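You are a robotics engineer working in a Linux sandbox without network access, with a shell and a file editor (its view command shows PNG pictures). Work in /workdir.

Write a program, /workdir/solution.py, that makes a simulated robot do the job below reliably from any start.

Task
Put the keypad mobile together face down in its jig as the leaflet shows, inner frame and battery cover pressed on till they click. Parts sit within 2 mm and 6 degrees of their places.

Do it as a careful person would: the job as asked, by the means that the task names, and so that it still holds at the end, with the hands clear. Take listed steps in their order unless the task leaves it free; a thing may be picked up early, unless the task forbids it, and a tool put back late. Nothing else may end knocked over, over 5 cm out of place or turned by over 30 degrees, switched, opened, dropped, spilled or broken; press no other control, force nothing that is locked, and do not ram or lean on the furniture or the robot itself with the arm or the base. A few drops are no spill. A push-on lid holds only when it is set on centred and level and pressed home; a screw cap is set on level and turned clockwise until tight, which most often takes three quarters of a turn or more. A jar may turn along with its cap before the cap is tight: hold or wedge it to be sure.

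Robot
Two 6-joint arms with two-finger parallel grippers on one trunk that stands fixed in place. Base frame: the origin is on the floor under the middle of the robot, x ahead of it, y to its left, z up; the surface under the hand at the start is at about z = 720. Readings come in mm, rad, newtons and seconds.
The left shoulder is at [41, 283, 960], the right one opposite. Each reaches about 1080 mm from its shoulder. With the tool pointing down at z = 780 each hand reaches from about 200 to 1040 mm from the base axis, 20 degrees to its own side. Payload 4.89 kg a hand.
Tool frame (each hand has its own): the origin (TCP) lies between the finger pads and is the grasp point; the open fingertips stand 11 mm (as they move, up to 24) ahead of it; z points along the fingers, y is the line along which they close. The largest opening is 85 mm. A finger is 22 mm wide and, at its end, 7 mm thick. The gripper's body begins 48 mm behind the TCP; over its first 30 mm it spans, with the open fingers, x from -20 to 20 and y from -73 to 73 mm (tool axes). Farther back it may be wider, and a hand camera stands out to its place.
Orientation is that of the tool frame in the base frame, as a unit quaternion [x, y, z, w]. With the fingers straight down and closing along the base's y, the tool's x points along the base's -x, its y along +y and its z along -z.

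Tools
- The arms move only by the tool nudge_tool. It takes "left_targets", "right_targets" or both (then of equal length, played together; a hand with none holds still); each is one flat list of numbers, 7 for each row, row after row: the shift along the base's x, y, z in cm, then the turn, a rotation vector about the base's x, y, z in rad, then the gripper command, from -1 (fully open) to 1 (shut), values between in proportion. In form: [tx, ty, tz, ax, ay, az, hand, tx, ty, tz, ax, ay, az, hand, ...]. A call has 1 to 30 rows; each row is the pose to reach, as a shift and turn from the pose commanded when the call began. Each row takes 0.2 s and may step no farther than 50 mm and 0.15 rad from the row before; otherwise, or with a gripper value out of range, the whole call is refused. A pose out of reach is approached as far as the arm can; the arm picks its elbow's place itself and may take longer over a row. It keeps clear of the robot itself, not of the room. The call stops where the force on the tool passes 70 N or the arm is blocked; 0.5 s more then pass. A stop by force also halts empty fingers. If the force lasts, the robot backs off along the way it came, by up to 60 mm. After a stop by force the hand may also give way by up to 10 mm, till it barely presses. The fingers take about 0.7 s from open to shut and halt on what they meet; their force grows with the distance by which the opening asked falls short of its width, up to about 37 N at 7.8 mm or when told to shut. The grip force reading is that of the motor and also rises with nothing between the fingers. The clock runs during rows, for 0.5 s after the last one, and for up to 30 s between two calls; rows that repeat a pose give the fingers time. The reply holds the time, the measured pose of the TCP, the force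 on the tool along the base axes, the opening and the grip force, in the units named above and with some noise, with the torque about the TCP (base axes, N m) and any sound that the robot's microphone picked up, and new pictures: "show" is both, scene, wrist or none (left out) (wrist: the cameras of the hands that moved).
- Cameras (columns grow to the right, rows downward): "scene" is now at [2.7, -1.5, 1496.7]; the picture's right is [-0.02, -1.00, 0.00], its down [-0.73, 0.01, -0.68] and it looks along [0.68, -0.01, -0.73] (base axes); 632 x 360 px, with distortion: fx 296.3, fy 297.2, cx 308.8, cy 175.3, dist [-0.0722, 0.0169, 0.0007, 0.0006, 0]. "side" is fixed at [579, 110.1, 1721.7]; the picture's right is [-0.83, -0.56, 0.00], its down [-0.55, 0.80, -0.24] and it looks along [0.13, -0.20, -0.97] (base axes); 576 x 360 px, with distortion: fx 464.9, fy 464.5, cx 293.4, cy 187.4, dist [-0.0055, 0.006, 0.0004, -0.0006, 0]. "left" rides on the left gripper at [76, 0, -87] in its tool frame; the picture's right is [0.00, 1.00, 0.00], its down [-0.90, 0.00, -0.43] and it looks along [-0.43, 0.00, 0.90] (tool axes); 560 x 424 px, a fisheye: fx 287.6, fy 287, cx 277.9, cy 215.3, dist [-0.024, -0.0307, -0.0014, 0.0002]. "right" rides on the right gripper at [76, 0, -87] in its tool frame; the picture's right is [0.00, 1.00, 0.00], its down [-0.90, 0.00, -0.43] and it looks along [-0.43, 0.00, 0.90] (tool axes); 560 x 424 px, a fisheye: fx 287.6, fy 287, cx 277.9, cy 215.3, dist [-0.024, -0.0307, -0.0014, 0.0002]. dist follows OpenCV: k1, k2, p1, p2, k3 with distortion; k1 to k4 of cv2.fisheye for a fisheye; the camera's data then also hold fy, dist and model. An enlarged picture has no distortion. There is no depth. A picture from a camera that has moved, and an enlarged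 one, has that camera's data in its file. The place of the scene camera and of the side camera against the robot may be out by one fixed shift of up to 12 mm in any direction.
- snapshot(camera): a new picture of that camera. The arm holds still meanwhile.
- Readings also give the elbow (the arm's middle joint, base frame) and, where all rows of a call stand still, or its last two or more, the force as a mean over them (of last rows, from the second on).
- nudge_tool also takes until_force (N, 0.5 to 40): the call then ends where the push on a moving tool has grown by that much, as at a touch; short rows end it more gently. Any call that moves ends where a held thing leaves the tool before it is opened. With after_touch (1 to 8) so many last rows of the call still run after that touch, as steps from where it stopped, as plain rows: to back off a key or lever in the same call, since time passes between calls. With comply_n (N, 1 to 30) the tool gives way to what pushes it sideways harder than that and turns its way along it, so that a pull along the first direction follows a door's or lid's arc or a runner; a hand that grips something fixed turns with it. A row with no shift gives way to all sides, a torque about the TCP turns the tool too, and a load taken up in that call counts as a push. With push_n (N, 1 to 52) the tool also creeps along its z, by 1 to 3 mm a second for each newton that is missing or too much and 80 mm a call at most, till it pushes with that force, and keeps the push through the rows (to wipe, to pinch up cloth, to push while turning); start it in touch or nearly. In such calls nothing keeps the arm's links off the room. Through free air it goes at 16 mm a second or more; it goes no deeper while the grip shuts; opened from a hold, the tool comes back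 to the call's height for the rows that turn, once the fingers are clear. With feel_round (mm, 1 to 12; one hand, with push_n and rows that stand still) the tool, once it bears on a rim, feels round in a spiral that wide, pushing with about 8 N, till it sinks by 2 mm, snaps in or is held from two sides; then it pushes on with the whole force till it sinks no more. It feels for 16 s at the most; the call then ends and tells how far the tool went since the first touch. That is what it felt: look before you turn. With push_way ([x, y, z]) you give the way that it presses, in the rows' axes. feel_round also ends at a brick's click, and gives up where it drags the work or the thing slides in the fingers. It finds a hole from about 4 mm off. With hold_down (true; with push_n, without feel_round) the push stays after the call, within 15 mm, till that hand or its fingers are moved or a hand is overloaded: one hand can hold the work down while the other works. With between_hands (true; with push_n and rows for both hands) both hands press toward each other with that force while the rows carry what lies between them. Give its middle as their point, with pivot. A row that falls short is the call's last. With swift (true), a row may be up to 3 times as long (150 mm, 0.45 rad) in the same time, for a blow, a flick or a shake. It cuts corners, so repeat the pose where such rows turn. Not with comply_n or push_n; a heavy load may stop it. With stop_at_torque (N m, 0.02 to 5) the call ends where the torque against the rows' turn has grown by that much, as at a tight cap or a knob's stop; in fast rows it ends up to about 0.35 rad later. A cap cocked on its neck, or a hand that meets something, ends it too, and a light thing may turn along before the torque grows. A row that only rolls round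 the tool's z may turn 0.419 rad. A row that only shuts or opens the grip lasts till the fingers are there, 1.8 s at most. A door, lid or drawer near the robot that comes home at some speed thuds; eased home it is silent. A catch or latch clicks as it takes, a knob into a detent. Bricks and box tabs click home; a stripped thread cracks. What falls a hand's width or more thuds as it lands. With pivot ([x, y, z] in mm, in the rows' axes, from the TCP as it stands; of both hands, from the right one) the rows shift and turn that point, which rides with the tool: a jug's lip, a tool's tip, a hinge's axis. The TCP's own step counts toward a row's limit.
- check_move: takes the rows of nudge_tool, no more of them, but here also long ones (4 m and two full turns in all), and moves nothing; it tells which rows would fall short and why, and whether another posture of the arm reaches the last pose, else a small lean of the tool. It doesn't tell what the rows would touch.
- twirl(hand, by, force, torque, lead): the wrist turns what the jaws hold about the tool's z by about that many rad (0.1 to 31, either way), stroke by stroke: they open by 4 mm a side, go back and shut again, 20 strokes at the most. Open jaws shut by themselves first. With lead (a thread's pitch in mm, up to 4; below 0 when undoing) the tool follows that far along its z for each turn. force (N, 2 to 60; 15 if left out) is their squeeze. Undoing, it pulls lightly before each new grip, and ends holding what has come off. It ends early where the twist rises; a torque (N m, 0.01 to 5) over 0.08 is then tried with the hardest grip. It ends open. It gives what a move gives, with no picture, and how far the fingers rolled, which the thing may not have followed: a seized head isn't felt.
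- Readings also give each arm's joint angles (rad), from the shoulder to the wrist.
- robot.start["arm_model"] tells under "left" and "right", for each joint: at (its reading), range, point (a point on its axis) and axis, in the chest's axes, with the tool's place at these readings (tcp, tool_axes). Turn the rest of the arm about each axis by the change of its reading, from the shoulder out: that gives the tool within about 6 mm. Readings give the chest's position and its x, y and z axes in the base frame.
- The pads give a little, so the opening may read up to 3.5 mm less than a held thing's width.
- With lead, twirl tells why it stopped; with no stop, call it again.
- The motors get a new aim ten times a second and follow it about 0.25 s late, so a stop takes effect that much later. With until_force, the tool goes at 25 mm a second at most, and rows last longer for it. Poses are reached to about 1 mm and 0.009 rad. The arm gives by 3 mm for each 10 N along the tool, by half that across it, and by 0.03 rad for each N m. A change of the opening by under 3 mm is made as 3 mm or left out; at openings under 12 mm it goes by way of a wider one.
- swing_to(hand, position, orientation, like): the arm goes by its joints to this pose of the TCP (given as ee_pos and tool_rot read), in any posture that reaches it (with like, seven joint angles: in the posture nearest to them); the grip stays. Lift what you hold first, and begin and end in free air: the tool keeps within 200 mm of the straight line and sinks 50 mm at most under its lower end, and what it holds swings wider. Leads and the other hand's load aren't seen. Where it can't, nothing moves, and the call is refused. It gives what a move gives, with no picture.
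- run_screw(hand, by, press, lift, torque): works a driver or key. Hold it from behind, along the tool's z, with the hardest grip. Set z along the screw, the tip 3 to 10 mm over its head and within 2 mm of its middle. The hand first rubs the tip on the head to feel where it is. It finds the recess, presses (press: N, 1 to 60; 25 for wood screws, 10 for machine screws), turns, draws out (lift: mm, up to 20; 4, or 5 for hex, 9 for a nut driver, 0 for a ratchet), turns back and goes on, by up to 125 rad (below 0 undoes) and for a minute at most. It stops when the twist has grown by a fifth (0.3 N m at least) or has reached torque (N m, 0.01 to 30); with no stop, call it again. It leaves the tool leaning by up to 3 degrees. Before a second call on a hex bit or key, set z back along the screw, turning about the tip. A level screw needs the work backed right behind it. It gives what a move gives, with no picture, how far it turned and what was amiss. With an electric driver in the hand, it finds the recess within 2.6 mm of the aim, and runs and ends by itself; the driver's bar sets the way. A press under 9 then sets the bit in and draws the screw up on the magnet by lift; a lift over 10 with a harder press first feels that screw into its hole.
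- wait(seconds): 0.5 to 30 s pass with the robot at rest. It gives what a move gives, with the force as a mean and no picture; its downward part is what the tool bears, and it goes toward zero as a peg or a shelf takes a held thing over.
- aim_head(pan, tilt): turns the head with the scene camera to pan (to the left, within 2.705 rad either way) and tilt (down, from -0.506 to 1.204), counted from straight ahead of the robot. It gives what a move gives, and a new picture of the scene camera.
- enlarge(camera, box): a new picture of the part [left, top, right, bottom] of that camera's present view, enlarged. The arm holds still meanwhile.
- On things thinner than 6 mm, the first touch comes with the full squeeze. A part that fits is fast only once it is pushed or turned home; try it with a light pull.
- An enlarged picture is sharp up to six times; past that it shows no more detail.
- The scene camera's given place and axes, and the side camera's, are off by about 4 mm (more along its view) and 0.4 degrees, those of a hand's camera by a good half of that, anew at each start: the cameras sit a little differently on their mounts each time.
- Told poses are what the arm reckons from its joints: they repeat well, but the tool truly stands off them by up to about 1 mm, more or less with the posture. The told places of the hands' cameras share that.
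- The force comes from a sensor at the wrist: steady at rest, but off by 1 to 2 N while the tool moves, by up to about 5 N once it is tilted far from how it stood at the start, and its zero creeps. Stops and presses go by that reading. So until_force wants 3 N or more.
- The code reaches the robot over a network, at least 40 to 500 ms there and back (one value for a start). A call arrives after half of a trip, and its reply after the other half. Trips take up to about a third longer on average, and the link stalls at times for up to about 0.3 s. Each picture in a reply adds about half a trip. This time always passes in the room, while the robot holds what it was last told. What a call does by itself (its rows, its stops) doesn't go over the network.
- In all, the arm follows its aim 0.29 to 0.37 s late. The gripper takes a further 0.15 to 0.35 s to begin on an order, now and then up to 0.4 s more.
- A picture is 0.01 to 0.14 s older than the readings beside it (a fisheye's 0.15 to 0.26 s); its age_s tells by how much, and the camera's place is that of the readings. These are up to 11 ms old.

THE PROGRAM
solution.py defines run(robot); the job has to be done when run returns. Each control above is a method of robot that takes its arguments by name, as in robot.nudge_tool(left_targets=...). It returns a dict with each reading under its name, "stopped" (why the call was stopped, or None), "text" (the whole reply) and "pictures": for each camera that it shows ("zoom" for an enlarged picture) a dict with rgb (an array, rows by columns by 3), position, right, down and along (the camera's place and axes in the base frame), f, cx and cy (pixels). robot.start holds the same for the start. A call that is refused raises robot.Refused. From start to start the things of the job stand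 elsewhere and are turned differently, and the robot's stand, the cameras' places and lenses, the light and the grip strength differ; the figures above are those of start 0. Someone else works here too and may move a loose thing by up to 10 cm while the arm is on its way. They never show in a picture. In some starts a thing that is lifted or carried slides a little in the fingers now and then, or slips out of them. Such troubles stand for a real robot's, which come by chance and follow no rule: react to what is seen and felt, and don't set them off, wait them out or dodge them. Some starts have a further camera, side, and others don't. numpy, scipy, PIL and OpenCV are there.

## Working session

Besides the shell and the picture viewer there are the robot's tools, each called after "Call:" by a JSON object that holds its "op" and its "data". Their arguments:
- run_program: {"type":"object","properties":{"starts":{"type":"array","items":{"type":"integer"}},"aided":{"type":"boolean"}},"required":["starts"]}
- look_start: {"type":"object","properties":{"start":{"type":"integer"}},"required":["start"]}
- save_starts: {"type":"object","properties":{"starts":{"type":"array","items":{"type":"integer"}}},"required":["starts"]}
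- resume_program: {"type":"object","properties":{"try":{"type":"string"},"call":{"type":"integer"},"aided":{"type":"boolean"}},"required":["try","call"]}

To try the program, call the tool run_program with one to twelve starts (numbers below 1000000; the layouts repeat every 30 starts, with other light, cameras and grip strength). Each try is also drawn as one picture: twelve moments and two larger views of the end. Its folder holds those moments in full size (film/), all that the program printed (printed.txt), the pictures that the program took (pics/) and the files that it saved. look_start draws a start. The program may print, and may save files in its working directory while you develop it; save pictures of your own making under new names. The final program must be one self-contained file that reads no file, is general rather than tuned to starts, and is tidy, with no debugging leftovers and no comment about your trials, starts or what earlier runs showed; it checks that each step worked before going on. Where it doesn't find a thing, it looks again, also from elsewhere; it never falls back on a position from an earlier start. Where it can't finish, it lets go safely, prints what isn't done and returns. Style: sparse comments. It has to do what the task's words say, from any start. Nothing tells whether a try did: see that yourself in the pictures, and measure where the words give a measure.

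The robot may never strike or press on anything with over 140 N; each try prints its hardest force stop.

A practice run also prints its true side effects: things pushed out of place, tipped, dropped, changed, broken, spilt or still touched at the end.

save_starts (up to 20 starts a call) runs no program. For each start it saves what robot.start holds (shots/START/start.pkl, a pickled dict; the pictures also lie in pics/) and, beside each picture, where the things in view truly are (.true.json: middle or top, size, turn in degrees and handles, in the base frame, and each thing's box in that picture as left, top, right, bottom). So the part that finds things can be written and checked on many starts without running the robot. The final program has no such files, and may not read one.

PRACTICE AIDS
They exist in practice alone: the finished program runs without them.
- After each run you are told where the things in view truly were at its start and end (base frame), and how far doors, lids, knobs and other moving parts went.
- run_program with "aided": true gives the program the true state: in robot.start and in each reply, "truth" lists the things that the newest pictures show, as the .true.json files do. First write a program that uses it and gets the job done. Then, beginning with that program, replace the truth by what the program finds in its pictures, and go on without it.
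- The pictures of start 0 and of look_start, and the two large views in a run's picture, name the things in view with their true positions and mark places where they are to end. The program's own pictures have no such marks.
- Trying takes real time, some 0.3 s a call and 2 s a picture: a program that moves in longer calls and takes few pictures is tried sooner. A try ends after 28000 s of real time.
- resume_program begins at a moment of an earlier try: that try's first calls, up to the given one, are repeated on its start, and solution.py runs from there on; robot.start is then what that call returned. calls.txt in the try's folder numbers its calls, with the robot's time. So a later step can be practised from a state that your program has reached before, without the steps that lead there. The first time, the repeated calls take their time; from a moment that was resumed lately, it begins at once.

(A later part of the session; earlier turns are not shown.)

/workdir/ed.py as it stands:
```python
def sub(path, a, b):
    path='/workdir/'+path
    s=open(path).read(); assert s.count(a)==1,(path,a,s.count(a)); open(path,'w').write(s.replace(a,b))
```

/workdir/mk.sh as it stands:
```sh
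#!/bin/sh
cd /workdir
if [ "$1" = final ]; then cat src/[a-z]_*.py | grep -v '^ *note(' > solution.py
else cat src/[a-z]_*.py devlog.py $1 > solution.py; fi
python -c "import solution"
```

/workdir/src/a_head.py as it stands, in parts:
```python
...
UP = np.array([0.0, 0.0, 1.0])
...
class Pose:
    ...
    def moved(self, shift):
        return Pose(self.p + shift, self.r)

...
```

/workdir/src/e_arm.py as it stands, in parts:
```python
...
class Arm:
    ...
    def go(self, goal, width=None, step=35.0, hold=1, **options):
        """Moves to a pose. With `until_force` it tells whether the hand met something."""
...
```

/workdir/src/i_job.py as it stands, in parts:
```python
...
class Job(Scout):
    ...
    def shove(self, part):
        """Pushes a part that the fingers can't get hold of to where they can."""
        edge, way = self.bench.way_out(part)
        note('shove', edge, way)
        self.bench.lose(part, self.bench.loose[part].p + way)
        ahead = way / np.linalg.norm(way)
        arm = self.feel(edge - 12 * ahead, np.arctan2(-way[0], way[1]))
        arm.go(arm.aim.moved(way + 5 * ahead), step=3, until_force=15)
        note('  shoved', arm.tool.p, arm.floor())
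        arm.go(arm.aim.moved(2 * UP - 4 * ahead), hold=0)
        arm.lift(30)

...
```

```bash
cd /workdir && cut -c1-140 runs/041_start1/notes.txt | grep -vE "locate|search" | head -50
```

```text
[208] == main board
[208] -- find main board
[219] examined main board [893.84 -87.08 727.29] y-78.1 t19.3 0.96
[219] plan 53.33 right True q 2 lean 0.00 shift 0.00 skew 0.00
[223]   spot#8 aim_at main board [894.1  -87.16 727.64] y-78.1 t19.3 d [ 0.26 -0.08  0.35] m 0.92
[225] TROUBLE the fingers are held up beside the main board
[225] plan 53.33 right True q 0 lean 0.00 shift 0.00 skew 0.00
[230]   spot#9 aim_at main board [893.83 -87.16 727.2 ] y-78.1 t19.3 d [-0.35 -0.02 -0.2 ] m 0.90
[232] TROUBLE the fingers are held up beside the main board
[232] shove [873.49 -91.45 720.  ] [14.23  2.98 -0.  ]
[238]   shoved [880.45 -89.24 746.02] 721.41
[240] -- find main board
[251] examined main board [902.93 -85.06 728.12] y-77.9 t0.0 0.96
[251] plan 15.83 right True q 0 lean 0.00 shift 0.00 skew 0.00
[255]   spot#18 aim_at main board [903.01 -85.   728.24] y-77.9 t0.0 d [0.08 0.06 0.13] m 0.94
[259] gripped 44.20 h -2.72 floor 720.17
[260]   spot#19 in_hand main board [902.92 -84.93 728.28] y-77.1 t0.1 d [ 0.1  -0.31  0.  ] m 0.78
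[265]   spot#20 sight jig [789.8  -80.08 720.25] y-90.0 t0.0 d [-0.18  0.22  0.25] m 0.91
[265]   guide [ 0.05  0.01 -0.  ] y-0.0 t0.0 0.07
[267]   spot#21 in_hand main board [789.61 -79.11 758.18] y-89.7 t0.2 d [-0.01  0.12  0.19] m 0.81
[267] slid [-0.12 -0.01  0.19] y-0.0 t0.1
[270] proud main board [ 0.11 -0.18  1.22]
[271] rubbed main board [0.11 0.12 1.02]
[276] first 0.28
[280]   spot#22 sight jig [789.91 -79.9  720.1 ] y-89.9 t0.0 d [-0.07  0.4   0.1 ] m 0.94
[280]   guide [-0.18 -0.04  0.08] y0.1 t0.0 0.87
[280]   spot#23 check main board [790.14 -80.02 743.37] y-89.9 t0.0 d [ 0.27 -0.3   0.14] m 0.92
[280] sits main board [0.3  0.27 0.4 ] y-0.1 t0.1 high 0.26 m 0.92
```

```bash
cd /workdir && python - <<'EOF'
from ed import sub
sub('src/i_job.py','''        arm.go(arm.aim.moved(way + 5 * ahead), step=3, until_force=15)
''','''        arm.go(arm.aim.moved(-0.9 * UP), hold=0)
        arm.go(arm.aim.moved(way + 5 * ahead), step=3, until_force=15)
''')
sub('src/i_job.py','arm.go(arm.aim.moved(2 * UP - 4 * ahead), hold=0)','arm.go(arm.aim.moved(3 * UP - 4 * ahead), hold=0)')
EOF
./mk.sh
```

```text
(no output)
```

Call:
{"op": "run_program", "data": {"starts": [12,13,14,15,16,17,18,19,30,36,31,41]}}

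```text
start 12: the program ran to its end; ended at 1391 s after 667 calls; force stops 0; side effects: none; picture: runs/042_start12/film.png
truly, at the start (base frame, mm): blue front shell middle [810.0, -251.0, 725.0], turned 153.0 degrees; red earpiece middle [877.0, 210.0, 722.0], turned -14.0 degrees; silver charging socket middle [832.0, 75.0, 722.0], turned 90.0 degrees; white display middle [822.0, 133.0, 722.0], turned 108.0 degrees; grey keypad middle [786.0, 24.0, 723.0], turned 12.0 degrees; green main board middle [992.0, 73.0, 730.0], turned -85.0 degrees; yellow torch lamp middle [945.0, -224.0, 723.0], turned 120.0 degrees; black phone camera middle [860.0, -157.0, 723.0], turned -25.0 degrees; orange ringer middle [796.0, -33.0, 723.0], turned 146.0 degrees; keypad mobile battery middle [919.0, -134.0, 723.0], turned 32.0 degrees; grey inner frame middle [706.0, 183.0, 725.0], turned 68.0 degrees; blue battery cover middle [699.0, -72.0, 724.0], turned -7.0 degrees; brown mailer right inner wall middle [772.0, 417.0, 721.0], turned to 0.0 degrees (shut 90.0, open 0.0); brown mailer right front ear middle [687.0, 490.0, 721.0], turned to -0.0 degrees (shut 90.0, open 0.0); brown mailer right wall top middle [772.0, 449.0, 721.0], turned to 0.0 degrees (shut 90.0, open 0.0); brown mailer right outer wall middle [772.0, 482.0, 721.0], turned to -0.0 degrees (shut 90.0, open 0.0)
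truly, at the end (base frame, mm): blue front shell middle [890.0, 20.0, 741.0], turned -90.0 degrees; red earpiece middle [890.0, 74.0, 740.0], turned -90.0 degrees; white display middle [890.0, 45.0, 740.0], turned -90.0 degrees; grey keypad middle [890.0, -3.0, 740.0], turned -90.0 degrees; green main board middle [890.0, 20.0, 745.0], turned -90.0 degrees; yellow torch lamp middle [890.0, 74.0, 751.0], turned -90.0 degrees; black phone camera middle [890.0, 60.0, 751.0], turned 90.0 degrees; orange ringer middle [890.0, 41.0, 751.0], turned -90.0 degrees; keypad mobile battery middle [890.0, -12.0, 751.0], turned -90.0 degrees; grey inner frame middle [890.0, 20.0, 745.0], turned -90.0 degrees; blue battery cover middle [890.0, 20.0, 752.0], turned -90.0 degrees; brown mailer right front ear middle [687.0, 490.0, 721.0], turned to -0.0 degrees (shut 90.0, open 0.0); brown mailer front wall middle [686.0, 610.0, 721.0], turned to 0.0 degrees (shut 90.0, open 0.0)
truly, parts that move: brown mailer right inner wall turns from 90 (shut) to 0 (open) degrees: 0 at the start, 0 to 0 on the way, 0 at the end; brown mailer right front ear turns from 90 (shut) to 0 (open) degrees: -0 at the start, -0 to -0 on the way, -0 at the end; brown mailer right wall top turns from 90 (shut) to 0 (open) degrees: 0 at the start, 0 to 0 on the way, 0 at the end; brown mailer right outer wall turns from 90 (shut) to 0 (open) degrees: -0 at the start, -0 to -0 on the way, -0 at the end; brown mailer front wall turns from 90 (shut) to 0 (open) degrees: 0 at the start, 0 to 0 on the way, 0 at the end
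Trying again, as the front shell does not sit in its place.
Trying again, as the earpiece is not where it was.
The mobile is assembled.
real 1553s cpu 173s

start 13: the program ran to its end; ended at 1392 s after 675 calls; force stops 0; side effects: none; picture: runs/042_start13/film.png
truly, at the start (base frame, mm): blue front shell middle [763.0, 21.0, 725.0], turned -146.0 degrees; red earpiece middle [766.0, 106.0, 722.0], turned -14.0 degrees; silver charging socket middle [811.0, -125.0, 722.0], turned -144.0 degrees; white display middle [933.0, 164.0, 722.0], turned -89.0 degrees; grey keypad middle [1000.0, -117.0, 723.0], turned 27.0 degrees; green main board middle [997.0, 54.0, 730.0], turned -95.0 degrees; yellow torch lamp middle [812.0, -81.0, 723.0], turned -110.0 degrees; black phone camera middle [638.0, 17.0, 723.0], turned 37.0 degrees; gold vibration motor middle [1007.0, -265.0, 723.0], turned 175.0 degrees; orange ringer middle [888.0, -98.0, 723.0], turned 132.0 degrees; keypad mobile battery middle [892.0, -164.0, 723.0], turned -30.0 degrees; grey inner frame middle [701.0, -181.0, 725.0], turned 140.0 degrees; blue battery cover middle [772.0, 191.0, 724.0], turned 150.0 degrees
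truly, at the end (base frame, mm): blue front shell middle [890.0, 20.0, 741.0], turned -90.0 degrees; red earpiece middle [890.0, 74.0, 740.0], turned 90.0 degrees; silver charging socket middle [889.0, -35.0, 740.0], turned 90.0 degrees; white display middle [890.0, 45.0, 740.0], turned -90.0 degrees; grey keypad middle [889.0, -3.0, 740.0], turned -90.0 degrees; green main board middle [889.0, 20.0, 745.0], turned -90.0 degrees; yellow torch lamp middle [890.0, 74.0, 751.0], turned -90.0 degrees; black phone camera middle [890.0, 60.0, 751.0], turned 90.0 degrees; gold vibration motor middle [890.0, 23.0, 751.0], turned 88.0 degrees; orange ringer middle [890.0, 42.0, 751.0], turned -90.0 degrees; keypad mobile battery middle [890.0, -12.0, 751.0], turned -90.0 degrees; grey inner frame middle [890.0, 20.0, 745.0], turned -90.0 degrees; blue battery cover middle [890.0, 20.0, 752.0], turned -90.0 degrees; brown mailer right front ear middle [687.0, 490.0, 721.0], turned to -0.0 degrees (shut 90.0, open 0.0); brown mailer front wall middle [686.0, 610.0, 721.0], turned to 0.0 degrees (shut 90.0, open 0.0)
truly, parts that move: brown mailer right inner wall turns from 90 (shut) to 0 (open) degrees: 0 at the start, 0 to 0 on the way, 0 at the end; brown mailer right wall top turns from 90 (shut) to 0 (open) degrees: 0 at the start, 0 to 0 on the way, 0 at the end; brown mailer right front ear turns from 90 (shut) to 0 (open) degrees: -0 at the start, -0 to -0 on the way, -0 at the end; brown mailer front wall turns from 90 (shut) to 0 (open) degrees: 0 at the start, 0 to 0 on the way, 0 at the end
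Trying again, as the fingers missed the vibration motor.
Trying again, as the vibration motor does not sit in its place.
Trying again, as the battery is held up over its seat.
The mobile is assembled.
real 1498s cpu 143s

start 14: the program ran to its end; ended at 1011 s after 469 calls; force stops 0; side effects: none; picture: runs/042_start14/film.png
truly, at the start (base frame, mm): blue front shell middle [568.0, 58.0, 725.0], turned 63.0 degrees; red earpiece middle [754.0, -87.0, 722.0], turned 146.0 degrees; silver charging socket middle [701.0, 401.0, 722.0], turned 18.0 degrees; white display middle [891.0, 266.0, 722.0], turned 94.0 degrees; grey keypad middle [725.0, 277.0, 723.0], turned 83.0 degrees; green main board middle [861.0, 163.0, 730.0], turned -53.0 degrees; yellow torch lamp middle [718.0, -8.0, 723.0], turned 176.0 degrees; black phone camera middle [675.0, 54.0, 723.0], turned 59.0 degrees; gold vibration motor middle [805.0, -67.0, 723.0], turned -150.0 degrees; orange ringer middle [671.0, -50.0, 723.0], turned 65.0 degrees; keypad mobile battery middle [866.0, -29.0, 723.0], turned -140.0 degrees; grey inner frame middle [644.0, -114.0, 725.0], turned 2.0 degrees; blue battery cover middle [570.0, 281.0, 724.0], turned -96.0 degrees; return label middle [773.0, 455.0, 795.0], turned -90.0 degrees; brown mailer right inner wall middle [622.0, 517.0, 721.0], turned to 0.0 degrees (shut 90.0, open 0.0); brown mailer right wall top middle [622.0, 549.0, 721.0], turned to 0.0 degrees (shut 90.0, open 0.0)
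truly, at the end (base frame, mm): blue front shell middle [740.0, 120.0, 741.0], turned -90.0 degrees; red earpiece middle [740.0, 174.0, 740.0], turned -91.0 degrees; silver charging socket middle [740.0, 65.0, 740.0], turned -90.0 degrees; white display middle [740.0, 146.0, 740.0], turned -90.0 degrees; grey keypad middle [740.0, 98.0, 740.0], turned -90.0 degrees; green main board middle [740.0, 121.0, 745.0], turned -90.0 degrees; yellow torch lamp middle [740.0, 175.0, 751.0], turned -90.0 degrees; black phone camera middle [740.0, 161.0, 751.0], turned -180.0 degrees; gold vibration motor middle [740.0, 124.0, 751.0], turned -54.0 degrees; orange ringer middle [740.0, 143.0, 751.0], turned 90.0 degrees; keypad mobile battery middle [740.0, 89.0, 751.0], turned -90.0 degrees; grey inner frame middle [740.0, 120.0, 745.0], turned -90.0 degrees; blue battery cover middle [740.0, 120.0, 752.0], turned -90.0 degrees; brown mailer right front ear middle [537.0, 590.0, 721.0], turned to -0.0 degrees (shut 90.0, open 0.0); brown mailer right inner wall middle [622.0, 517.0, 721.0], turned to 0.0 degrees (shut 90.0, open 0.0); brown mailer right wall top middle [622.0, 549.0, 721.0], turned to 0.0 degrees (shut 90.0, open 0.0)
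truly, parts that move: brown mailer right inner wall turns from 90 (shut) to 0 (open) degrees: 0 at the start, 0 to 0 on the way, 0 at the end; brown mailer right wall top turns from 90 (shut) to 0 (open) degrees: 0 at the start, 0 to 0 on the way, 0 at the end; brown mailer right front ear turns from 90 (shut) to 0 (open) degrees: -0 at the start, -0 to -0 on the way, -0 at the end
Trying again, as the fingers missed the display.
Trying again, as the display is not where it was.
The mobile is assembled.
real 1288s cpu 153s

start 15: the program ran to its end; ended at 3630 s after 1349 calls; force stops 0; side effects: none; picture: runs/042_start15/film.png
truly, at the start (base frame, mm): blue front shell middle [713.0, -133.0, 725.0], turned 69.0 degrees; red earpiece middle [722.0, 221.0, 722.0], turned 90.0 degrees; silver charging socket middle [643.0, -19.0, 722.0], turned -50.0 degrees; white display middle [932.0, 162.0, 722.0], turned 4.0 degrees; grey keypad middle [842.0, 187.0, 723.0], turned 109.0 degrees; green main board middle [924.0, -40.0, 730.0], turned -91.0 degrees; yellow torch lamp middle [637.0, 80.0, 723.0], turned -88.0 degrees; orange ringer middle [936.0, -164.0, 723.0], turned -69.0 degrees; keypad mobile battery middle [890.0, -278.0, 723.0], turned 55.0 degrees; grey inner frame middle [722.0, -278.0, 725.0], turned 6.0 degrees; blue battery cover middle [639.0, 258.0, 724.0], turned 68.0 degrees; brown mailer right front ear middle [637.0, 440.0, 721.0], turned to -0.0 degrees (shut 90.0, open 0.0); brown mailer right inner wall middle [722.0, 367.0, 721.0], turned to 0.0 degrees (shut 90.0, open 0.0); brown mailer right wall top middle [722.0, 399.0, 721.0], turned to 0.0 degrees (shut 90.0, open 0.0); brown mailer right outer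 wall middle [722.0, 432.0, 721.0], turned to -0.0 degrees (shut 90.0, open 0.0); return label middle [873.0, 305.0, 795.0], turned -90.0 degrees
truly, at the end (base frame, mm): blue front shell middle [840.0, -30.0, 741.0], turned -90.0 degrees; red earpiece middle [840.0, 24.0, 740.0], turned 90.0 degrees; silver charging socket middle [839.0, -85.0, 740.0], turned -91.0 degrees; white display middle [840.0, -5.0, 740.0], turned -90.0 degrees; grey keypad middle [839.0, -53.0, 740.0], turned -90.0 degrees; green main board middle [840.0, -30.0, 745.0], turned -90.0 degrees; yellow torch lamp middle [637.0, 80.0, 723.0], turned -88.0 degrees; black phone camera middle [708.0, -66.0, 726.0], turned -76.0 degrees; gold vibration motor middle [921.0, 61.0, 723.0], turned -123.0 degrees; orange ringer middle [936.0, -164.0, 723.0], turned -69.0 degrees; keypad mobile battery middle [890.0, -278.0, 723.0], turned 55.0 degrees; grey inner frame middle [840.0, -30.0, 745.0], turned -90.0 degrees; blue battery cover middle [639.0, 258.0, 724.0], turned 68.0 degrees; brown mailer front wall middle [636.0, 560.0, 721.0], turned to 0.0 degrees (shut 90.0, open 0.0); brown mailer right front ear middle [637.0, 440.0, 721.0], turned to -0.0 degrees (shut 90.0, open 0.0); brown mailer left front ear middle [637.0, 680.0, 721.0], turned to -0.0 degrees (shut 90.0, open 0.0)
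truly, parts that move: brown mailer right front ear turns from 90 (shut) to 0 (open) degrees: -0 at the start, -0 to -0 on the way, -0 at the end; brown mailer right inner wall turns from 90 (shut) to 0 (open) degrees: 0 at the start, 0 to 0 on the way, 0 at the end; brown mailer right wall top turns from 90 (shut) to 0 (open) degrees: 0 at the start, 0 to 0 on the way, 0 at the end; brown mailer right outer wall turns from 90 (shut) to 0 (open) degrees: -0 at the start, -0 to -0 on the way, -0 at the end; brown mailer front wall turns from 90 (shut) to 0 (open) degrees: 0 at the start, 0 to 0 on the way, 0 at the end; brown mailer left front ear turns from 90 (shut) to 0 (open) degrees: -0 at the start, -0 to -0 on the way, -0 at the end; brown mailer right lid wing turns from 90 (shut) to 0 (open) degrees: 0 at the start, 0 to 0 on the way, 0 at the end; brown mailer right back ear turns from 90 (shut) to 0 (open) degrees: 0 at the start, 0 to 0 on the way, 0 at the end
Trying again, as the camera slipped out of the fingers.
Trying again, as the camera slipped out of the fingers.
Trying again, as the camera is not to be seen.
Trying again, as the camera is not to be seen.
Trying again, as the camera is not to be seen.
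Trying again, as the camera is not to be seen.
Trying again, as the camera is not to be seen.
Trying again, as the camera is not to be seen.
Trying again, as the camera is not to be seen.
Trying again, as the camera is not to be seen.
Trying again, as the camera is not to be seen.
Trying again, as the camera is not to be seen.
Trying again, as the camera is not to be seen.
Trying again, as the camera is not to be seen.
Trying again, as the camera is not to be seen.
Trying again, as the camera is not to be seen.
Trying again, as the camera is not to be seen.
Trying again, as the camera is not to be seen.
Stopped, as the camera could not be fitted. Not fitted: camera, vibration motor, torch lamp, ringer, battery, battery cover
real 3883s cpu 1353s

start 16: the program ran to its end; ended at 1281 s after 544 calls; force stops 0; side effects: none; picture: runs/042_start16/film.png
truly, at the start (base frame, mm): blue front shell middle [507.0, 76.0, 725.0], turned -96.0 degrees; red earpiece middle [576.0, 90.0, 722.0], turned -118.0 degrees; silver charging socket middle [565.0, -3.0, 722.0], turned -146.0 degrees; white display middle [809.0, 89.0, 722.0], turned 146.0 degrees; grey keypad middle [747.0, 267.0, 723.0], turned 127.0 degrees; green main board middle [823.0, 234.0, 730.0], turned -82.0 degrees; yellow torch lamp middle [887.0, 139.0, 723.0], turned -44.0 degrees; black phone camera middle [655.0, 271.0, 723.0], turned 133.0 degrees; gold vibration motor middle [660.0, 46.0, 723.0], turned 173.0 degrees; orange ringer middle [777.0, -5.0, 723.0], turned -29.0 degrees; keypad mobile battery middle [771.0, -75.0, 723.0], turned -7.0 degrees; grey inner frame middle [608.0, -73.0, 725.0], turned 16.0 degrees; blue battery cover middle [657.0, 369.0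, 724.0], turned 150.0 degrees; return label middle [773.0, 455.0, 795.0], turned -90.0 degrees; label feeder middle [816.0, 455.0, 757.0], turned -90.0 degrees; brown mailer right inner wall middle [622.0, 517.0, 721.0], turned to 0.0 degrees (shut 90.0, open 0.0)
truly, at the end (base frame, mm): blue front shell middle [740.0, 120.0, 741.0], turned -90.0 degrees; red earpiece middle [739.0, 174.0, 740.0], turned -90.0 degrees; silver charging socket middle [739.0, 65.0, 740.0], turned 90.0 degrees; white display middle [739.0, 145.0, 740.0], turned -90.0 degrees; grey keypad middle [739.0, 97.0, 740.0], turned -90.0 degrees; green main board middle [739.0, 120.0, 745.0], turned -90.0 degrees; yellow torch lamp middle [739.0, 175.0, 751.0], turned -90.0 degrees; black phone camera middle [739.0, 160.0, 751.0], turned 179.0 degrees; gold vibration motor middle [739.0, 123.0, 751.0], turned -97.0 degrees; orange ringer middle [740.0, 142.0, 751.0], turned 90.0 degrees; keypad mobile battery middle [739.0, 88.0, 751.0], turned -90.0 degrees; grey inner frame middle [740.0, 120.0, 745.0], turned -90.0 degrees; blue battery cover middle [740.0, 120.0, 752.0], turned -90.0 degrees; brown mailer right front ear middle [537.0, 590.0, 721.0], turned to -0.0 degrees (shut 90.0, open 0.0); brown mailer right inner wall middle [622.0, 517.0, 721.0], turned to 0.0 degrees (shut 90.0, open 0.0); brown mailer right wall top middle [622.0, 549.0, 721.0], turned to 0.0 degrees (shut 90.0, open 0.0)
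truly, parts that move: brown mailer right inner wall turns from 90 (shut) to 0 (open) degrees: 0 at the start, 0 to 0 on the way, 0 at the end; brown mailer right front ear turns from 90 (shut) to 0 (open) degrees: -0 at the start, -0 to -0 on the way, -0 at the end; brown mailer right wall top turns from 90 (shut) to 0 (open) degrees: 0 at the start, 0 to 0 on the way, 0 at the end
Trying again, as the keypad slipped out of the fingers.
Trying again, as the keypad is not where it was.
Trying again, as the torch lamp slipped out of the fingers.
The mobile is assembled.
real 1519s cpu 199s

start 17: the program ran to its end; ended at 1175 s after 575 calls; force stops 0; side effects: none; picture: runs/042_start17/film.png
truly, at the start (base frame, mm): blue front shell middle [697.0, -74.0, 725.0], turned -67.0 degrees; red earpiece middle [962.0, 301.0, 722.0], turned 19.0 degrees; silver charging socket middle [607.0, 315.0, 722.0], turned 143.0 degrees; white display middle [665.0, 207.0, 722.0], turned 59.0 degrees; grey keypad middle [677.0, 110.0, 723.0], turned 15.0 degrees; green main board middle [874.0, 153.0, 730.0], turned -87.0 degrees; yellow torch lamp middle [548.0, 104.0, 723.0], turned -62.0 degrees; black phone camera middle [966.0, 5.0, 723.0], turned 25.0 degrees; gold vibration motor middle [872.0, 28.0, 723.0], turned 49.0 degrees; orange ringer middle [719.0, 30.0, 723.0], turned -57.0 degrees; keypad mobile battery middle [803.0, -22.0, 723.0], turned 16.0 degrees; grey inner frame middle [574.0, -90.0, 725.0], turned 105.0 degrees; blue battery cover middle [705.0, 328.0, 724.0], turned -171.0 degrees; brown mailer right inner wall middle [672.0, 517.0, 721.0], turned to 0.0 degrees (shut 90.0, open 0.0); brown mailer right wall top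 middle [672.0, 549.0, 721.0], turned to 0.0 degrees (shut 90.0, open 0.0); return label middle [823.0, 455.0, 795.0], turned -90.0 degrees
truly, at the end (base frame, mm): blue front shell middle [790.0, 119.0, 741.0], turned -90.0 degrees; red earpiece middle [790.0, 173.0, 740.0], turned 90.0 degrees; silver charging socket middle [790.0, 64.0, 740.0], turned 90.0 degrees; white display middle [790.0, 144.0, 740.0], turned -90.0 degrees; grey keypad middle [790.0, 96.0, 740.0], turned -90.0 degrees; green main board middle [790.0, 120.0, 745.0], turned -90.0 degrees; yellow torch lamp middle [790.0, 174.0, 751.0], turned 90.0 degrees; black phone camera middle [790.0, 159.0, 751.0], turned 90.0 degrees; gold vibration motor middle [790.0, 123.0, 751.0], turned 140.0 degrees; orange ringer middle [790.0, 141.0, 751.0], turned 90.0 degrees; keypad mobile battery middle [790.0, 87.0, 751.0], turned -90.0 degrees; grey inner frame middle [790.0, 119.0, 745.0], turned -90.0 degrees; blue battery cover middle [790.0, 119.0, 752.0], turned -90.0 degrees; brown mailer right front ear middle [587.0, 590.0, 721.0], turned to -0.0 degrees (shut 90.0, open 0.0); brown mailer front wall middle [586.0, 710.0, 721.0], turned to 0.0 degrees (shut 90.0, open 0.0); brown mailer right inner wall middle [672.0, 517.0, 721.0], turned to 0.0 degrees (shut 90.0, open 0.0)
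truly, parts that move: brown mailer right inner wall turns from 90 (shut) to 0 (open) degrees: 0 at the start, 0 to 0 on the way, 0 at the end; brown mailer right wall top turns from 90 (shut) to 0 (open) degrees: 0 at the start, 0 to 0 on the way, 0 at the end; brown mailer right front ear turns from 90 (shut) to 0 (open) degrees: -0 at the start, -0 to -0 on the way, -0 at the end; brown mailer front wall turns from 90 (shut) to 0 (open) degrees: 0 at the start, 0 to 0 on the way, 0 at the end
Trying again, as the fingers missed the earpiece.
Trying again, as the fingers missed the earpiece.
Trying again, as the keypad is not where it was.
Trying again, as the inner frame is not where it was.
The mobile is assembled.
real 1439s cpu 180s

start 18: the program ran to its end; ended at 1132 s after 548 calls; force stops 0; side effects: none; picture: runs/042_start18/film.png
truly, at the start (base frame, mm): blue front shell middle [759.0, -128.0, 725.0], turned -95.0 degrees; red earpiece middle [659.0, 133.0, 722.0], turned 42.0 degrees; white display middle [935.0, 273.0, 722.0], turned -100.0 degrees; grey keypad middle [785.0, 212.0, 723.0], turned -59.0 degrees; green main board middle [973.0, 84.0, 730.0], turned -92.0 degrees; yellow torch lamp middle [750.0, 25.0, 723.0], turned -44.0 degrees; black phone camera middle [816.0, -80.0, 723.0], turned 163.0 degrees; gold vibration motor middle [744.0, 150.0, 723.0], turned -126.0 degrees; orange ringer middle [974.0, -47.0, 723.0], turned 119.0 degrees; keypad mobile battery middle [908.0, -68.0, 723.0], turned 149.0 degrees; grey inner frame middle [634.0, 18.0, 725.0], turned -73.0 degrees; blue battery cover middle [638.0, 313.0, 724.0], turned -110.0 degrees; brown mailer right inner wall middle [722.0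, 467.0, 721.0], turned to 0.0 degrees (shut 90.0, open 0.0); brown mailer right wall top middle [722.0, 499.0, 721.0], turned to 0.0 degrees (shut 90.0, open 0.0); return label middle [873.0, 405.0, 795.0], turned -90.0 degrees; brown mailer right front ear middle [637.0, 540.0, 721.0], turned to -0.0 degrees (shut 90.0, open 0.0)
truly, at the end (base frame, mm): blue front shell middle [840.0, 70.0, 741.0], turned -90.0 degrees; red earpiece middle [839.0, 124.0, 740.0], turned 90.0 degrees; white display middle [839.0, 95.0, 740.0], turned -90.0 degrees; grey keypad middle [839.0, 47.0, 740.0], turned -90.0 degrees; green main board middle [839.0, 70.0, 745.0], turned -90.0 degrees; yellow torch lamp middle [839.0, 124.0, 751.0], turned 90.0 degrees; black phone camera middle [839.0, 110.0, 751.0], turned -89.0 degrees; gold vibration motor middle [840.0, 73.0, 751.0], turned -35.0 degrees; orange ringer middle [839.0, 92.0, 751.0], turned -90.0 degrees; keypad mobile battery middle [839.0, 38.0, 751.0], turned -90.0 degrees; grey inner frame middle [840.0, 70.0, 745.0], turned -90.0 degrees; blue battery cover middle [840.0, 70.0, 752.0], turned -90.0 degrees; brown mailer right front ear middle [637.0, 540.0, 721.0], turned to -0.0 degrees (shut 90.0, open 0.0); brown mailer front wall middle [636.0, 660.0, 721.0], turned to 0.0 degrees (shut 90.0, open 0.0); brown mailer right outer wall middle [722.0, 532.0, 721.0], turned to -0.0 degrees (shut 90.0, open 0.0); brown mailer right wall top middle [722.0, 499.0, 721.0], turned to 0.0 degrees (shut 90.0, open 0.0)
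truly, parts that move: brown mailer right inner wall turns from 90 (shut) to 0 (open) degrees: 0 at the start, 0 to 0 on the way, 0 at the end; brown mailer right wall top turns from 90 (shut) to 0 (open) degrees: 0 at the start, 0 to 0 on the way, 0 at the end; brown mailer right front ear turns from 90 (shut) to 0 (open) degrees: -0 at the start, -0 to -0 on the way, -0 at the end; brown mailer front wall turns from 90 (shut) to 0 (open) degrees: 0 at the start, 0 to 0 on the way, 0 at the end; brown mailer right outer wall turns from 90 (shut) to 0 (open) degrees: -0 at the start, -0 to -0 on the way, -0 at the end; brown mailer right lid wing turns from 90 (shut) to 0 (open) degrees: 0 at the start, 0 to 0 on the way, 0 at the end
Trying again, as the battery is not where it was.
The mobile is assembled.
real 1381s cpu 162s

start 19: the program ran to its end; ended at 1072 s after 496 calls; force stops 0; side effects: none; picture: runs/042_start19/film.png
truly, at the start (base frame, mm): blue front shell middle [747.0, -2.0, 725.0], turned -95.0 degrees; red earpiece middle [654.0, -74.0, 722.0], turned 41.0 degrees; silver charging socket middle [644.0, 142.0, 722.0], turned -40.0 degrees; white display middle [695.0, 129.0, 722.0], turned 35.0 degrees; grey keypad middle [888.0, 222.0, 723.0], turned 97.0 degrees; green main board middle [926.0, 56.0, 730.0], turned -90.0 degrees; yellow torch lamp middle [805.0, -85.0, 723.0], turned 166.0 degrees; black phone camera middle [611.0, -52.0, 723.0], turned -29.0 degrees; gold vibration motor middle [899.0, -233.0, 723.0], turned 154.0 degrees; orange ringer middle [750.0, -180.0, 723.0], turned -118.0 degrees; keypad mobile battery middle [884.0, -148.0, 723.0], turned -20.0 degrees; grey inner frame middle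 [620.0, 45.0, 725.0], turned 1.0 degrees; blue battery cover middle [690.0, 258.0, 724.0], turned 71.0 degrees; return label middle [873.0, 355.0, 795.0], turned -90.0 degrees; brown mailer right inner wall middle [722.0, 417.0, 721.0], turned to 0.0 degrees (shut 90.0, open 0.0); brown mailer right wall top middle [722.0, 449.0, 721.0], turned to 0.0 degrees (shut 90.0, open 0.0)
truly, at the end (base frame, mm): blue front shell middle [840.0, 20.0, 741.0], turned -90.0 degrees; red earpiece middle [840.0, 74.0, 740.0], turned 90.0 degrees; silver charging socket middle [840.0, -35.0, 740.0], turned -90.0 degrees; white display middle [840.0, 45.0, 740.0], turned -90.0 degrees; grey keypad middle [840.0, -3.0, 740.0], turned -90.0 degrees; green main board middle [840.0, 20.0, 745.0], turned -90.0 degrees; yellow torch lamp middle [840.0, 74.0, 751.0], turned 90.0 degrees; black phone camera middle [840.0, 60.0, 751.0], turned 90.0 degrees; gold vibration motor middle [840.0, 24.0, 751.0], turned -118.0 degrees; orange ringer middle [840.0, 42.0, 751.0], turned -90.0 degrees; keypad mobile battery middle [840.0, -12.0, 751.0], turned -90.0 degrees; grey inner frame middle [840.0, 20.0, 745.0], turned -90.0 degrees; blue battery cover middle [840.0, 20.0, 752.0], turned -90.0 degrees; brown mailer right front ear middle [637.0, 490.0, 721.0], turned to -0.0 degrees (shut 90.0, open 0.0); brown mailer front wall middle [636.0, 610.0, 721.0], turned to 0.0 degrees (shut 90.0, open 0.0); brown mailer left front ear middle [637.0, 730.0, 721.0], turned to -0.0 degrees (shut 90.0, open 0.0)
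truly, parts that move: brown mailer right inner wall turns from 90 (shut) to 0 (open) degrees: 0 at the start, 0 to 0 on the way, 0 at the end; brown mailer right wall top turns from 90 (shut) to 0 (open) degrees: 0 at the start, 0 to 0 on the way, 0 at the end; brown mailer right front ear turns from 90 (shut) to 0 (open) degrees: -0 at the start, -0 to -0 on the way, -0 at the end; brown mailer front wall turns from 90 (shut) to 0 (open) degrees: 0 at the start, 0 to 0 on the way, 0 at the end; brown mailer left front ear turns from 90 (shut) to 0 (open) degrees: -0 at the start, -0 to -0 on the way, -0 at the end
Trying again, as the display slipped out of the fingers.
Trying again, as the fingers missed the torch lamp.
The mobile is assembled.
real 1342s cpu 159s

start 30: the program ran to its end; ended at 4572 s after 1556 calls; force stops 0; side effects: none; picture: runs/042_start30/film.png
truly, at the start (base frame, mm): blue front shell middle [709.0, -133.0, 725.0], turned 4.0 degrees; red earpiece middle [814.0, 245.0, 722.0], turned -19.0 degrees; silver charging socket middle [533.0, -44.0, 722.0], turned -48.0 degrees; white display middle [928.0, 146.0, 722.0], turned 146.0 degrees; grey keypad middle [911.0, 249.0, 723.0], turned 83.0 degrees; green main board middle [888.0, 41.0, 730.0], turned -82.0 degrees; yellow torch lamp middle [612.0, -190.0, 723.0], turned 129.0 degrees; black phone camera middle [939.0, -180.0, 723.0], turned -93.0 degrees; orange ringer middle [827.0, -126.0, 723.0], turned 133.0 degrees; keypad mobile battery middle [787.0, -278.0, 723.0], turned 12.0 degrees; grey inner frame middle [671.0, 188.0, 725.0], turned 8.0 degrees; blue battery cover middle [661.0, 314.0, 724.0], turned -168.0 degrees; return label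 middle [823.0, 355.0, 795.0], turned -90.0 degrees; brown mailer right inner wall middle [672.0, 417.0, 721.0], turned to 0.0 degrees (shut 90.0, open 0.0); brown mailer right wall top middle [672.0, 449.0, 721.0], turned to 0.0 degrees (shut 90.0, open 0.0); brown mailer right outer wall middle [672.0, 482.0, 721.0], turned to -0.0 degrees (shut 90.0, open 0.0)
truly, at the end (base frame, mm): blue front shell middle [790.0, 20.0, 741.0], turned -90.0 degrees; red earpiece middle [790.0, 74.0, 740.0], turned 90.0 degrees; silver charging socket middle [790.0, -35.0, 740.0], turned -89.0 degrees; white display middle [790.0, 45.0, 740.0], turned -90.0 degrees; grey keypad middle [791.0, -3.0, 740.0], turned -90.0 degrees; green main board middle [790.0, 19.0, 745.0], turned -90.0 degrees; yellow torch lamp middle [790.0, 74.0, 751.0], turned -89.0 degrees; orange ringer middle [813.0, -80.0, 723.0], turned -173.0 degrees; keypad mobile battery middle [787.0, -278.0, 723.0], turned 12.0 degrees; grey inner frame middle [790.0, 20.0, 745.0], turned -90.0 degrees; blue battery cover middle [661.0, 314.0, 724.0], turned -168.0 degrees; brown mailer right front ear middle [587.0, 490.0, 721.0], turned to -0.0 degrees (shut 90.0, open 0.0); brown mailer front wall middle [586.0, 610.0, 721.0], turned to 0.0 degrees (shut 90.0, open 0.0); brown mailer right outer wall middle [672.0, 482.0, 721.0], turned to -0.0 degrees (shut 90.0, open 0.0); brown mailer left front ear middle [587.0, 730.0, 721.0], turned to -0.0 degrees (shut 90.0, open 0.0); brown mailer right wall top middle [672.0, 449.0, 721.0], turned to 0.0 degrees (shut 90.0, open 0.0)
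truly, parts that move: brown mailer right inner wall turns from 90 (shut) to 0 (open) degrees: 0 at the start, 0 to 0 on the way, 0 at the end; brown mailer right wall top turns from 90 (shut) to 0 (open) degrees: 0 at the start, 0 to 0 on the way, 0 at the end; brown mailer right outer wall turns from 90 (shut) to 0 (open) degrees: -0 at the start, -0 to -0 on the way, -0 at the end; brown mailer right front ear turns from 90 (shut) to 0 (open) degrees: -0 at the start, -0 to -0 on the way, -0 at the end; brown mailer front wall turns from 90 (shut) to 0 (open) degrees: 0 at the start, 0 to 0 on the way, 0 at the end; brown mailer left front ear turns from 90 (shut) to 0 (open) degrees: -0 at the start, -0 to -0 on the way, -0 at the end; brown mailer right lid wing turns from 90 (shut) to 0 (open) degrees: 0 at the start, 0 to 0 on the way, 0 at the end; brown mailer right back ear turns from 90 (shut) to 0 (open) degrees: 0 at the start, 0 to 0 on the way, 0 at the end
Trying again, as the front shell slipped out of the fingers.
Trying again, as the camera slipped out of the fingers.
Trying again, as the fingers missed the vibration motor.
Trying again, as the vibration motor is not where it was.
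Trying again, as the fingers missed the vibration motor.
Trying again, as the ringer slipped out of the fingers.
Trying again, as the ringer is not to be seen.
Trying again, as the ringer is not to be seen.
Trying again, as the ringer is not to be seen.
Trying again, as the ringer is not to be seen.
Trying again, as the ringer is not to be seen.
Trying again, as the ringer is not to be seen.
Trying again, as the ringer is not to be seen.
Trying again, as the ringer is not to be seen.
Trying again, as the ringer is not to be seen.
Trying again, as the ringer is not to be seen.
Trying again, as the ringer is not to be seen.
Trying again, as the ringer is not to be seen.
Trying again, as the ringer is not to be seen.
Trying again, as the ringer is not to be seen.
Trying again, as the ringer is not to be seen.
Trying again, as the ringer is not to be seen.
Trying again, as the ringer is not to be seen.
Stopped, as the ringer could not be fitted. Not fitted: ringer, battery, battery cover
real 4320s cpu 1278s

start 36: the program ran to its end; ended at 1031 s after 506 calls; force stops 0; side effects: none; picture: runs/042_start36/film.png
truly, at the start (base frame, mm): blue front shell middle [639.0, 115.0, 725.0], turned -105.0 degrees; red earpiece middle [551.0, -68.0, 722.0], turned 140.0 degrees; silver charging socket middle [493.0, 184.0, 722.0], turned -170.0 degrees; white display middle [761.0, 221.0, 722.0], turned 103.0 degrees; grey keypad middle [630.0, -30.0, 723.0], turned -111.0 degrees; green main board middle [835.0, 90.0, 730.0], turned -90.0 degrees; yellow torch lamp middle [881.0, 165.0, 723.0], turned -114.0 degrees; black phone camera middle [871.0, -162.0, 723.0], turned 149.0 degrees; gold vibration motor middle [810.0, -173.0, 723.0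], turned -151.0 degrees; orange ringer middle [582.0, -129.0, 723.0], turned 11.0 degrees; keypad mobile battery middle [753.0, -147.0, 723.0], turned -15.0 degrees; grey inner frame middle [653.0, -161.0, 725.0], turned -87.0 degrees; blue battery cover middle [672.0, 274.0, 724.0], turned 102.0 degrees; return label middle [773.0, 405.0, 795.0], turned -90.0 degrees; brown mailer right inner wall middle [622.0, 467.0, 721.0], turned to 0.0 degrees (shut 90.0, open 0.0); brown mailer right wall top middle [622.0, 499.0, 721.0], turned to 0.0 degrees (shut 90.0, open 0.0)
truly, at the end (base frame, mm): blue front shell middle [740.0, 70.0, 741.0], turned -90.0 degrees; red earpiece middle [740.0, 124.0, 740.0], turned -90.0 degrees; silver charging socket middle [739.0, 15.0, 740.0], turned 90.0 degrees; white display middle [739.0, 95.0, 740.0], turned -90.0 degrees; grey keypad middle [740.0, 47.0, 740.0], turned -90.0 degrees; green main board middle [740.0, 70.0, 745.0], turned -90.0 degrees; yellow torch lamp middle [740.0, 124.0, 751.0], turned -90.0 degrees; black phone camera middle [740.0, 110.0, 751.0], turned -90.0 degrees; gold vibration motor middle [739.0, 73.0, 751.0], turned -58.0 degrees; orange ringer middle [740.0, 92.0, 751.0], turned -90.0 degrees; keypad mobile battery middle [739.0, 38.0, 751.0], turned -90.0 degrees; grey inner frame middle [740.0, 70.0, 745.0], turned -90.0 degrees; blue battery cover middle [740.0, 70.0, 752.0], turned -90.0 degrees; brown mailer right front ear middle [537.0, 540.0, 721.0], turned to -0.0 degrees (shut 90.0, open 0.0); brown mailer front wall middle [536.0, 660.0, 721.0], turned to 0.0 degrees (shut 90.0, open 0.0); brown mailer right outer wall middle [622.0, 532.0, 721.0], turned to -0.0 degrees (shut 90.0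, open 0.0)
truly, parts that move: brown mailer right inner wall turns from 90 (shut) to 0 (open) degrees: 0 at the start, 0 to 0 on the way, 0 at the end; brown mailer right wall top turns from 90 (shut) to 0 (open) degrees: 0 at the start, 0 to 0 on the way, 0 at the end; brown mailer right front ear turns from 90 (shut) to 0 (open) degrees: -0 at the start, -0 to -0 on the way, -0 at the end; brown mailer front wall turns from 90 (shut) to 0 (open) degrees: 0 at the start, 0 to 0 on the way, 0 at the end; brown mailer right outer wall turns from 90 (shut) to 0 (open) degrees: -0 at the start, -0 to -0 on the way, -0 at the end
Trying again, as the charging socket slipped out of the fingers.
Trying again, as the ringer slipped out of the fingers.
The mobile is assembled.
real 1326s cpu 148s

start 31: the program ran to its end; ended at 958 s after 453 calls; force stops 0; side effects: none; picture: runs/042_start31/film.png
truly, at the start (base frame, mm): blue front shell middle [693.0, -237.0, 725.0], turned -161.0 degrees; red earpiece middle [638.0, 27.0, 722.0], turned 41.0 degrees; silver charging socket middle [832.0, 88.0, 722.0], turned -64.0 degrees; white display middle [733.0, 18.0, 722.0], turned 144.0 degrees; grey keypad middle [913.0, 78.0, 723.0], turned 36.0 degrees; green main board middle [909.0, -84.0, 730.0], turned -79.0 degrees; yellow torch lamp middle [751.0, -328.0, 723.0], turned 57.0 degrees; black phone camera middle [693.0, -97.0, 723.0], turned 68.0 degrees; gold vibration motor middle [881.0, -323.0, 723.0], turned -23.0 degrees; orange ringer middle [637.0, -73.0, 723.0], turned -70.0 degrees; keypad mobile battery middle [870.0, -201.0, 723.0], turned -106.0 degrees; grey inner frame middle [560.0, -108.0, 725.0], turned -93.0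 degrees; blue battery cover middle [723.0, 167.0, 724.0], turned 167.0 degrees; return label middle [823.0, 255.0, 795.0], turned -90.0 degrees; brown mailer right inner wall middle [672.0, 317.0, 721.0], turned to 0.0 degrees (shut 90.0, open 0.0); brown mailer right wall top middle [672.0, 349.0, 721.0], turned to 0.0 degrees (shut 90.0, open 0.0)
truly, at the end (base frame, mm): blue front shell middle [789.0, -80.0, 741.0], turned -90.0 degrees; red earpiece middle [789.0, -26.0, 740.0], turned 90.0 degrees; silver charging socket middle [789.0, -134.0, 740.0], turned -90.0 degrees; white display middle [789.0, -55.0, 740.0], turned -90.0 degrees; grey keypad middle [789.0, -102.0, 740.0], turned -90.0 degrees; green main board middle [789.0, -80.0, 745.0], turned -90.0 degrees; yellow torch lamp middle [790.0, -26.0, 751.0], turned 90.0 degrees; black phone camera middle [790.0, -40.0, 751.0], turned -180.0 degrees; gold vibration motor middle [789.0, -76.0, 751.0], turned -23.0 degrees; orange ringer middle [790.0, -58.0, 751.0], turned 90.0 degrees; keypad mobile battery middle [789.0, -112.0, 751.0], turned -90.0 degrees; grey inner frame middle [789.0, -80.0, 745.0], turned -90.0 degrees; blue battery cover middle [789.0, -80.0, 752.0], turned -90.0 degrees; brown mailer front wall middle [586.0, 510.0, 721.0], turned to 0.0 degrees (shut 90.0, open 0.0); brown mailer left front ear middle [587.0, 630.0, 721.0], turned to -0.0 degrees (shut 90.0, open 0.0); brown mailer right front ear middle [587.0, 390.0, 721.0], turned to -0.0 degrees (shut 90.0, open 0.0)
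truly, parts that move: brown mailer right inner wall turns from 90 (shut) to 0 (open) degrees: 0 at the start, 0 to 0 on the way, 0 at the end; brown mailer right wall top turns from 90 (shut) to 0 (open) degrees: 0 at the start, 0 to 0 on the way, 0 at the end; brown mailer right lid wing turns from 90 (shut) to 0 (open) degrees: 0 at the start, 0 to 0 on the way, 0 at the end; brown mailer front wall turns from 90 (shut) to 0 (open) degrees: 0 at the start, 0 to 0 on the way, 0 at the end; brown mailer left front ear turns from 90 (shut) to 0 (open) degrees: -0 at the start, -0 to -0 on the way, -0 at the end; brown mailer right front ear turns from 90 (shut) to 0 (open) degrees: -0 at the start, -0 to -0 on the way, -0 at the end
The mobile is assembled.
real 1228s cpu 132s

start 41: the program ran to its end; ended at 1109 s after 558 calls; force stops 0; side effects: none; picture: runs/042_start41/film.png
truly, at the start (base frame, mm): blue front shell middle [645.0, -280.0, 725.0], turned -8.0 degrees; red earpiece middle [748.0, 30.0, 722.0], turned -151.0 degrees; silver charging socket middle [572.0, 166.0, 722.0], turned -131.0 degrees; white display middle [769.0, 159.0, 722.0], turned 96.0 degrees; grey keypad middle [813.0, 76.0, 723.0], turned -113.0 degrees; green main board middle [894.0, -19.0, 730.0], turned -93.0 degrees; yellow torch lamp middle [626.0, -187.0, 723.0], turned -52.0 degrees; black phone camera middle [739.0, -31.0, 723.0], turned 140.0 degrees; gold vibration motor middle [839.0, -250.0, 723.0], turned 61.0 degrees; orange ringer middle [862.0, -116.0, 723.0], turned -81.0 degrees; keypad mobile battery middle [856.0, -179.0, 723.0], turned -125.0 degrees; grey inner frame middle [597.0, -57.0, 725.0], turned -78.0 degrees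; blue battery cover middle [647.0, 119.0, 724.0], turned -78.0 degrees; brown mailer right inner wall middle [672.0, 317.0, 721.0], turned to 0.0 degrees (shut 90.0, open 0.0); brown mailer right wall top middle [672.0, 349.0, 721.0], turned to 0.0 degrees (shut 90.0, open 0.0); brown mailer right front ear middle [587.0, 390.0, 721.0], turned to -0.0 degrees (shut 90.0, open 0.0)
truly, at the end (base frame, mm): blue front shell middle [790.0, -80.0, 741.0], turned -90.0 degrees; red earpiece middle [790.0, -26.0, 740.0], turned -90.0 degrees; silver charging socket middle [790.0, -134.0, 740.0], turned 90.0 degrees; white display middle [790.0, -55.0, 740.0], turned -90.0 degrees; grey keypad middle [789.0, -102.0, 740.0], turned -90.0 degrees; green main board middle [790.0, -80.0, 745.0], turned -90.0 degrees; yellow torch lamp middle [789.0, -25.0, 751.0], turned 90.0 degrees; black phone camera middle [790.0, -40.0, 751.0], turned 0.0 degrees; gold vibration motor middle [790.0, -76.0, 751.0], turned 149.0 degrees; orange ringer middle [790.0, -57.0, 751.0], turned 90.0 degrees; keypad mobile battery middle [789.0, -112.0, 751.0], turned -90.0 degrees; grey inner frame middle [790.0, -80.0, 745.0], turned -90.0 degrees; blue battery cover middle [790.0, -80.0, 752.0], turned -90.0 degrees; brown mailer front wall middle [586.0, 510.0, 721.0], turned to 0.0 degrees (shut 90.0, open 0.0); brown mailer left front ear middle [587.0, 630.0, 721.0], turned to -0.0 degrees (shut 90.0, open 0.0); brown mailer right front ear middle [587.0, 390.0, 721.0], turned to -0.0 degrees (shut 90.0, open 0.0)
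truly, parts that move: brown mailer right inner wall turns from 90 (shut) to 0 (open) degrees: 0 at the start, 0 to 0 on the way, 0 at the end; brown mailer right wall top turns from 90 (shut) to 0 (open) degrees: 0 at the start, 0 to 0 on the way, 0 at the end; brown mailer right front ear turns from 90 (shut) to 0 (open) degrees: -0 at the start, -0 to -0 on the way, -0 at the end; brown mailer right lid wing turns from 90 (shut) to 0 (open) degrees: 0 at the start, 0 to 0 on the way, 0 at the end; brown mailer front wall turns from 90 (shut) to 0 (open) degrees: 0 at the start, 0 to 0 on the way, 0 at the end; brown mailer left front ear turns from 90 (shut) to 0 (open) degrees: -0 at the start, -0 to -0 on the way, -0 at the end
Trying again, as the display slipped out of the fingers.
Trying again, as the fingers are held up beside the camera.
Trying again, as the fingers missed the camera.
The mobile is assembled.
real 1388s cpu 176s
```

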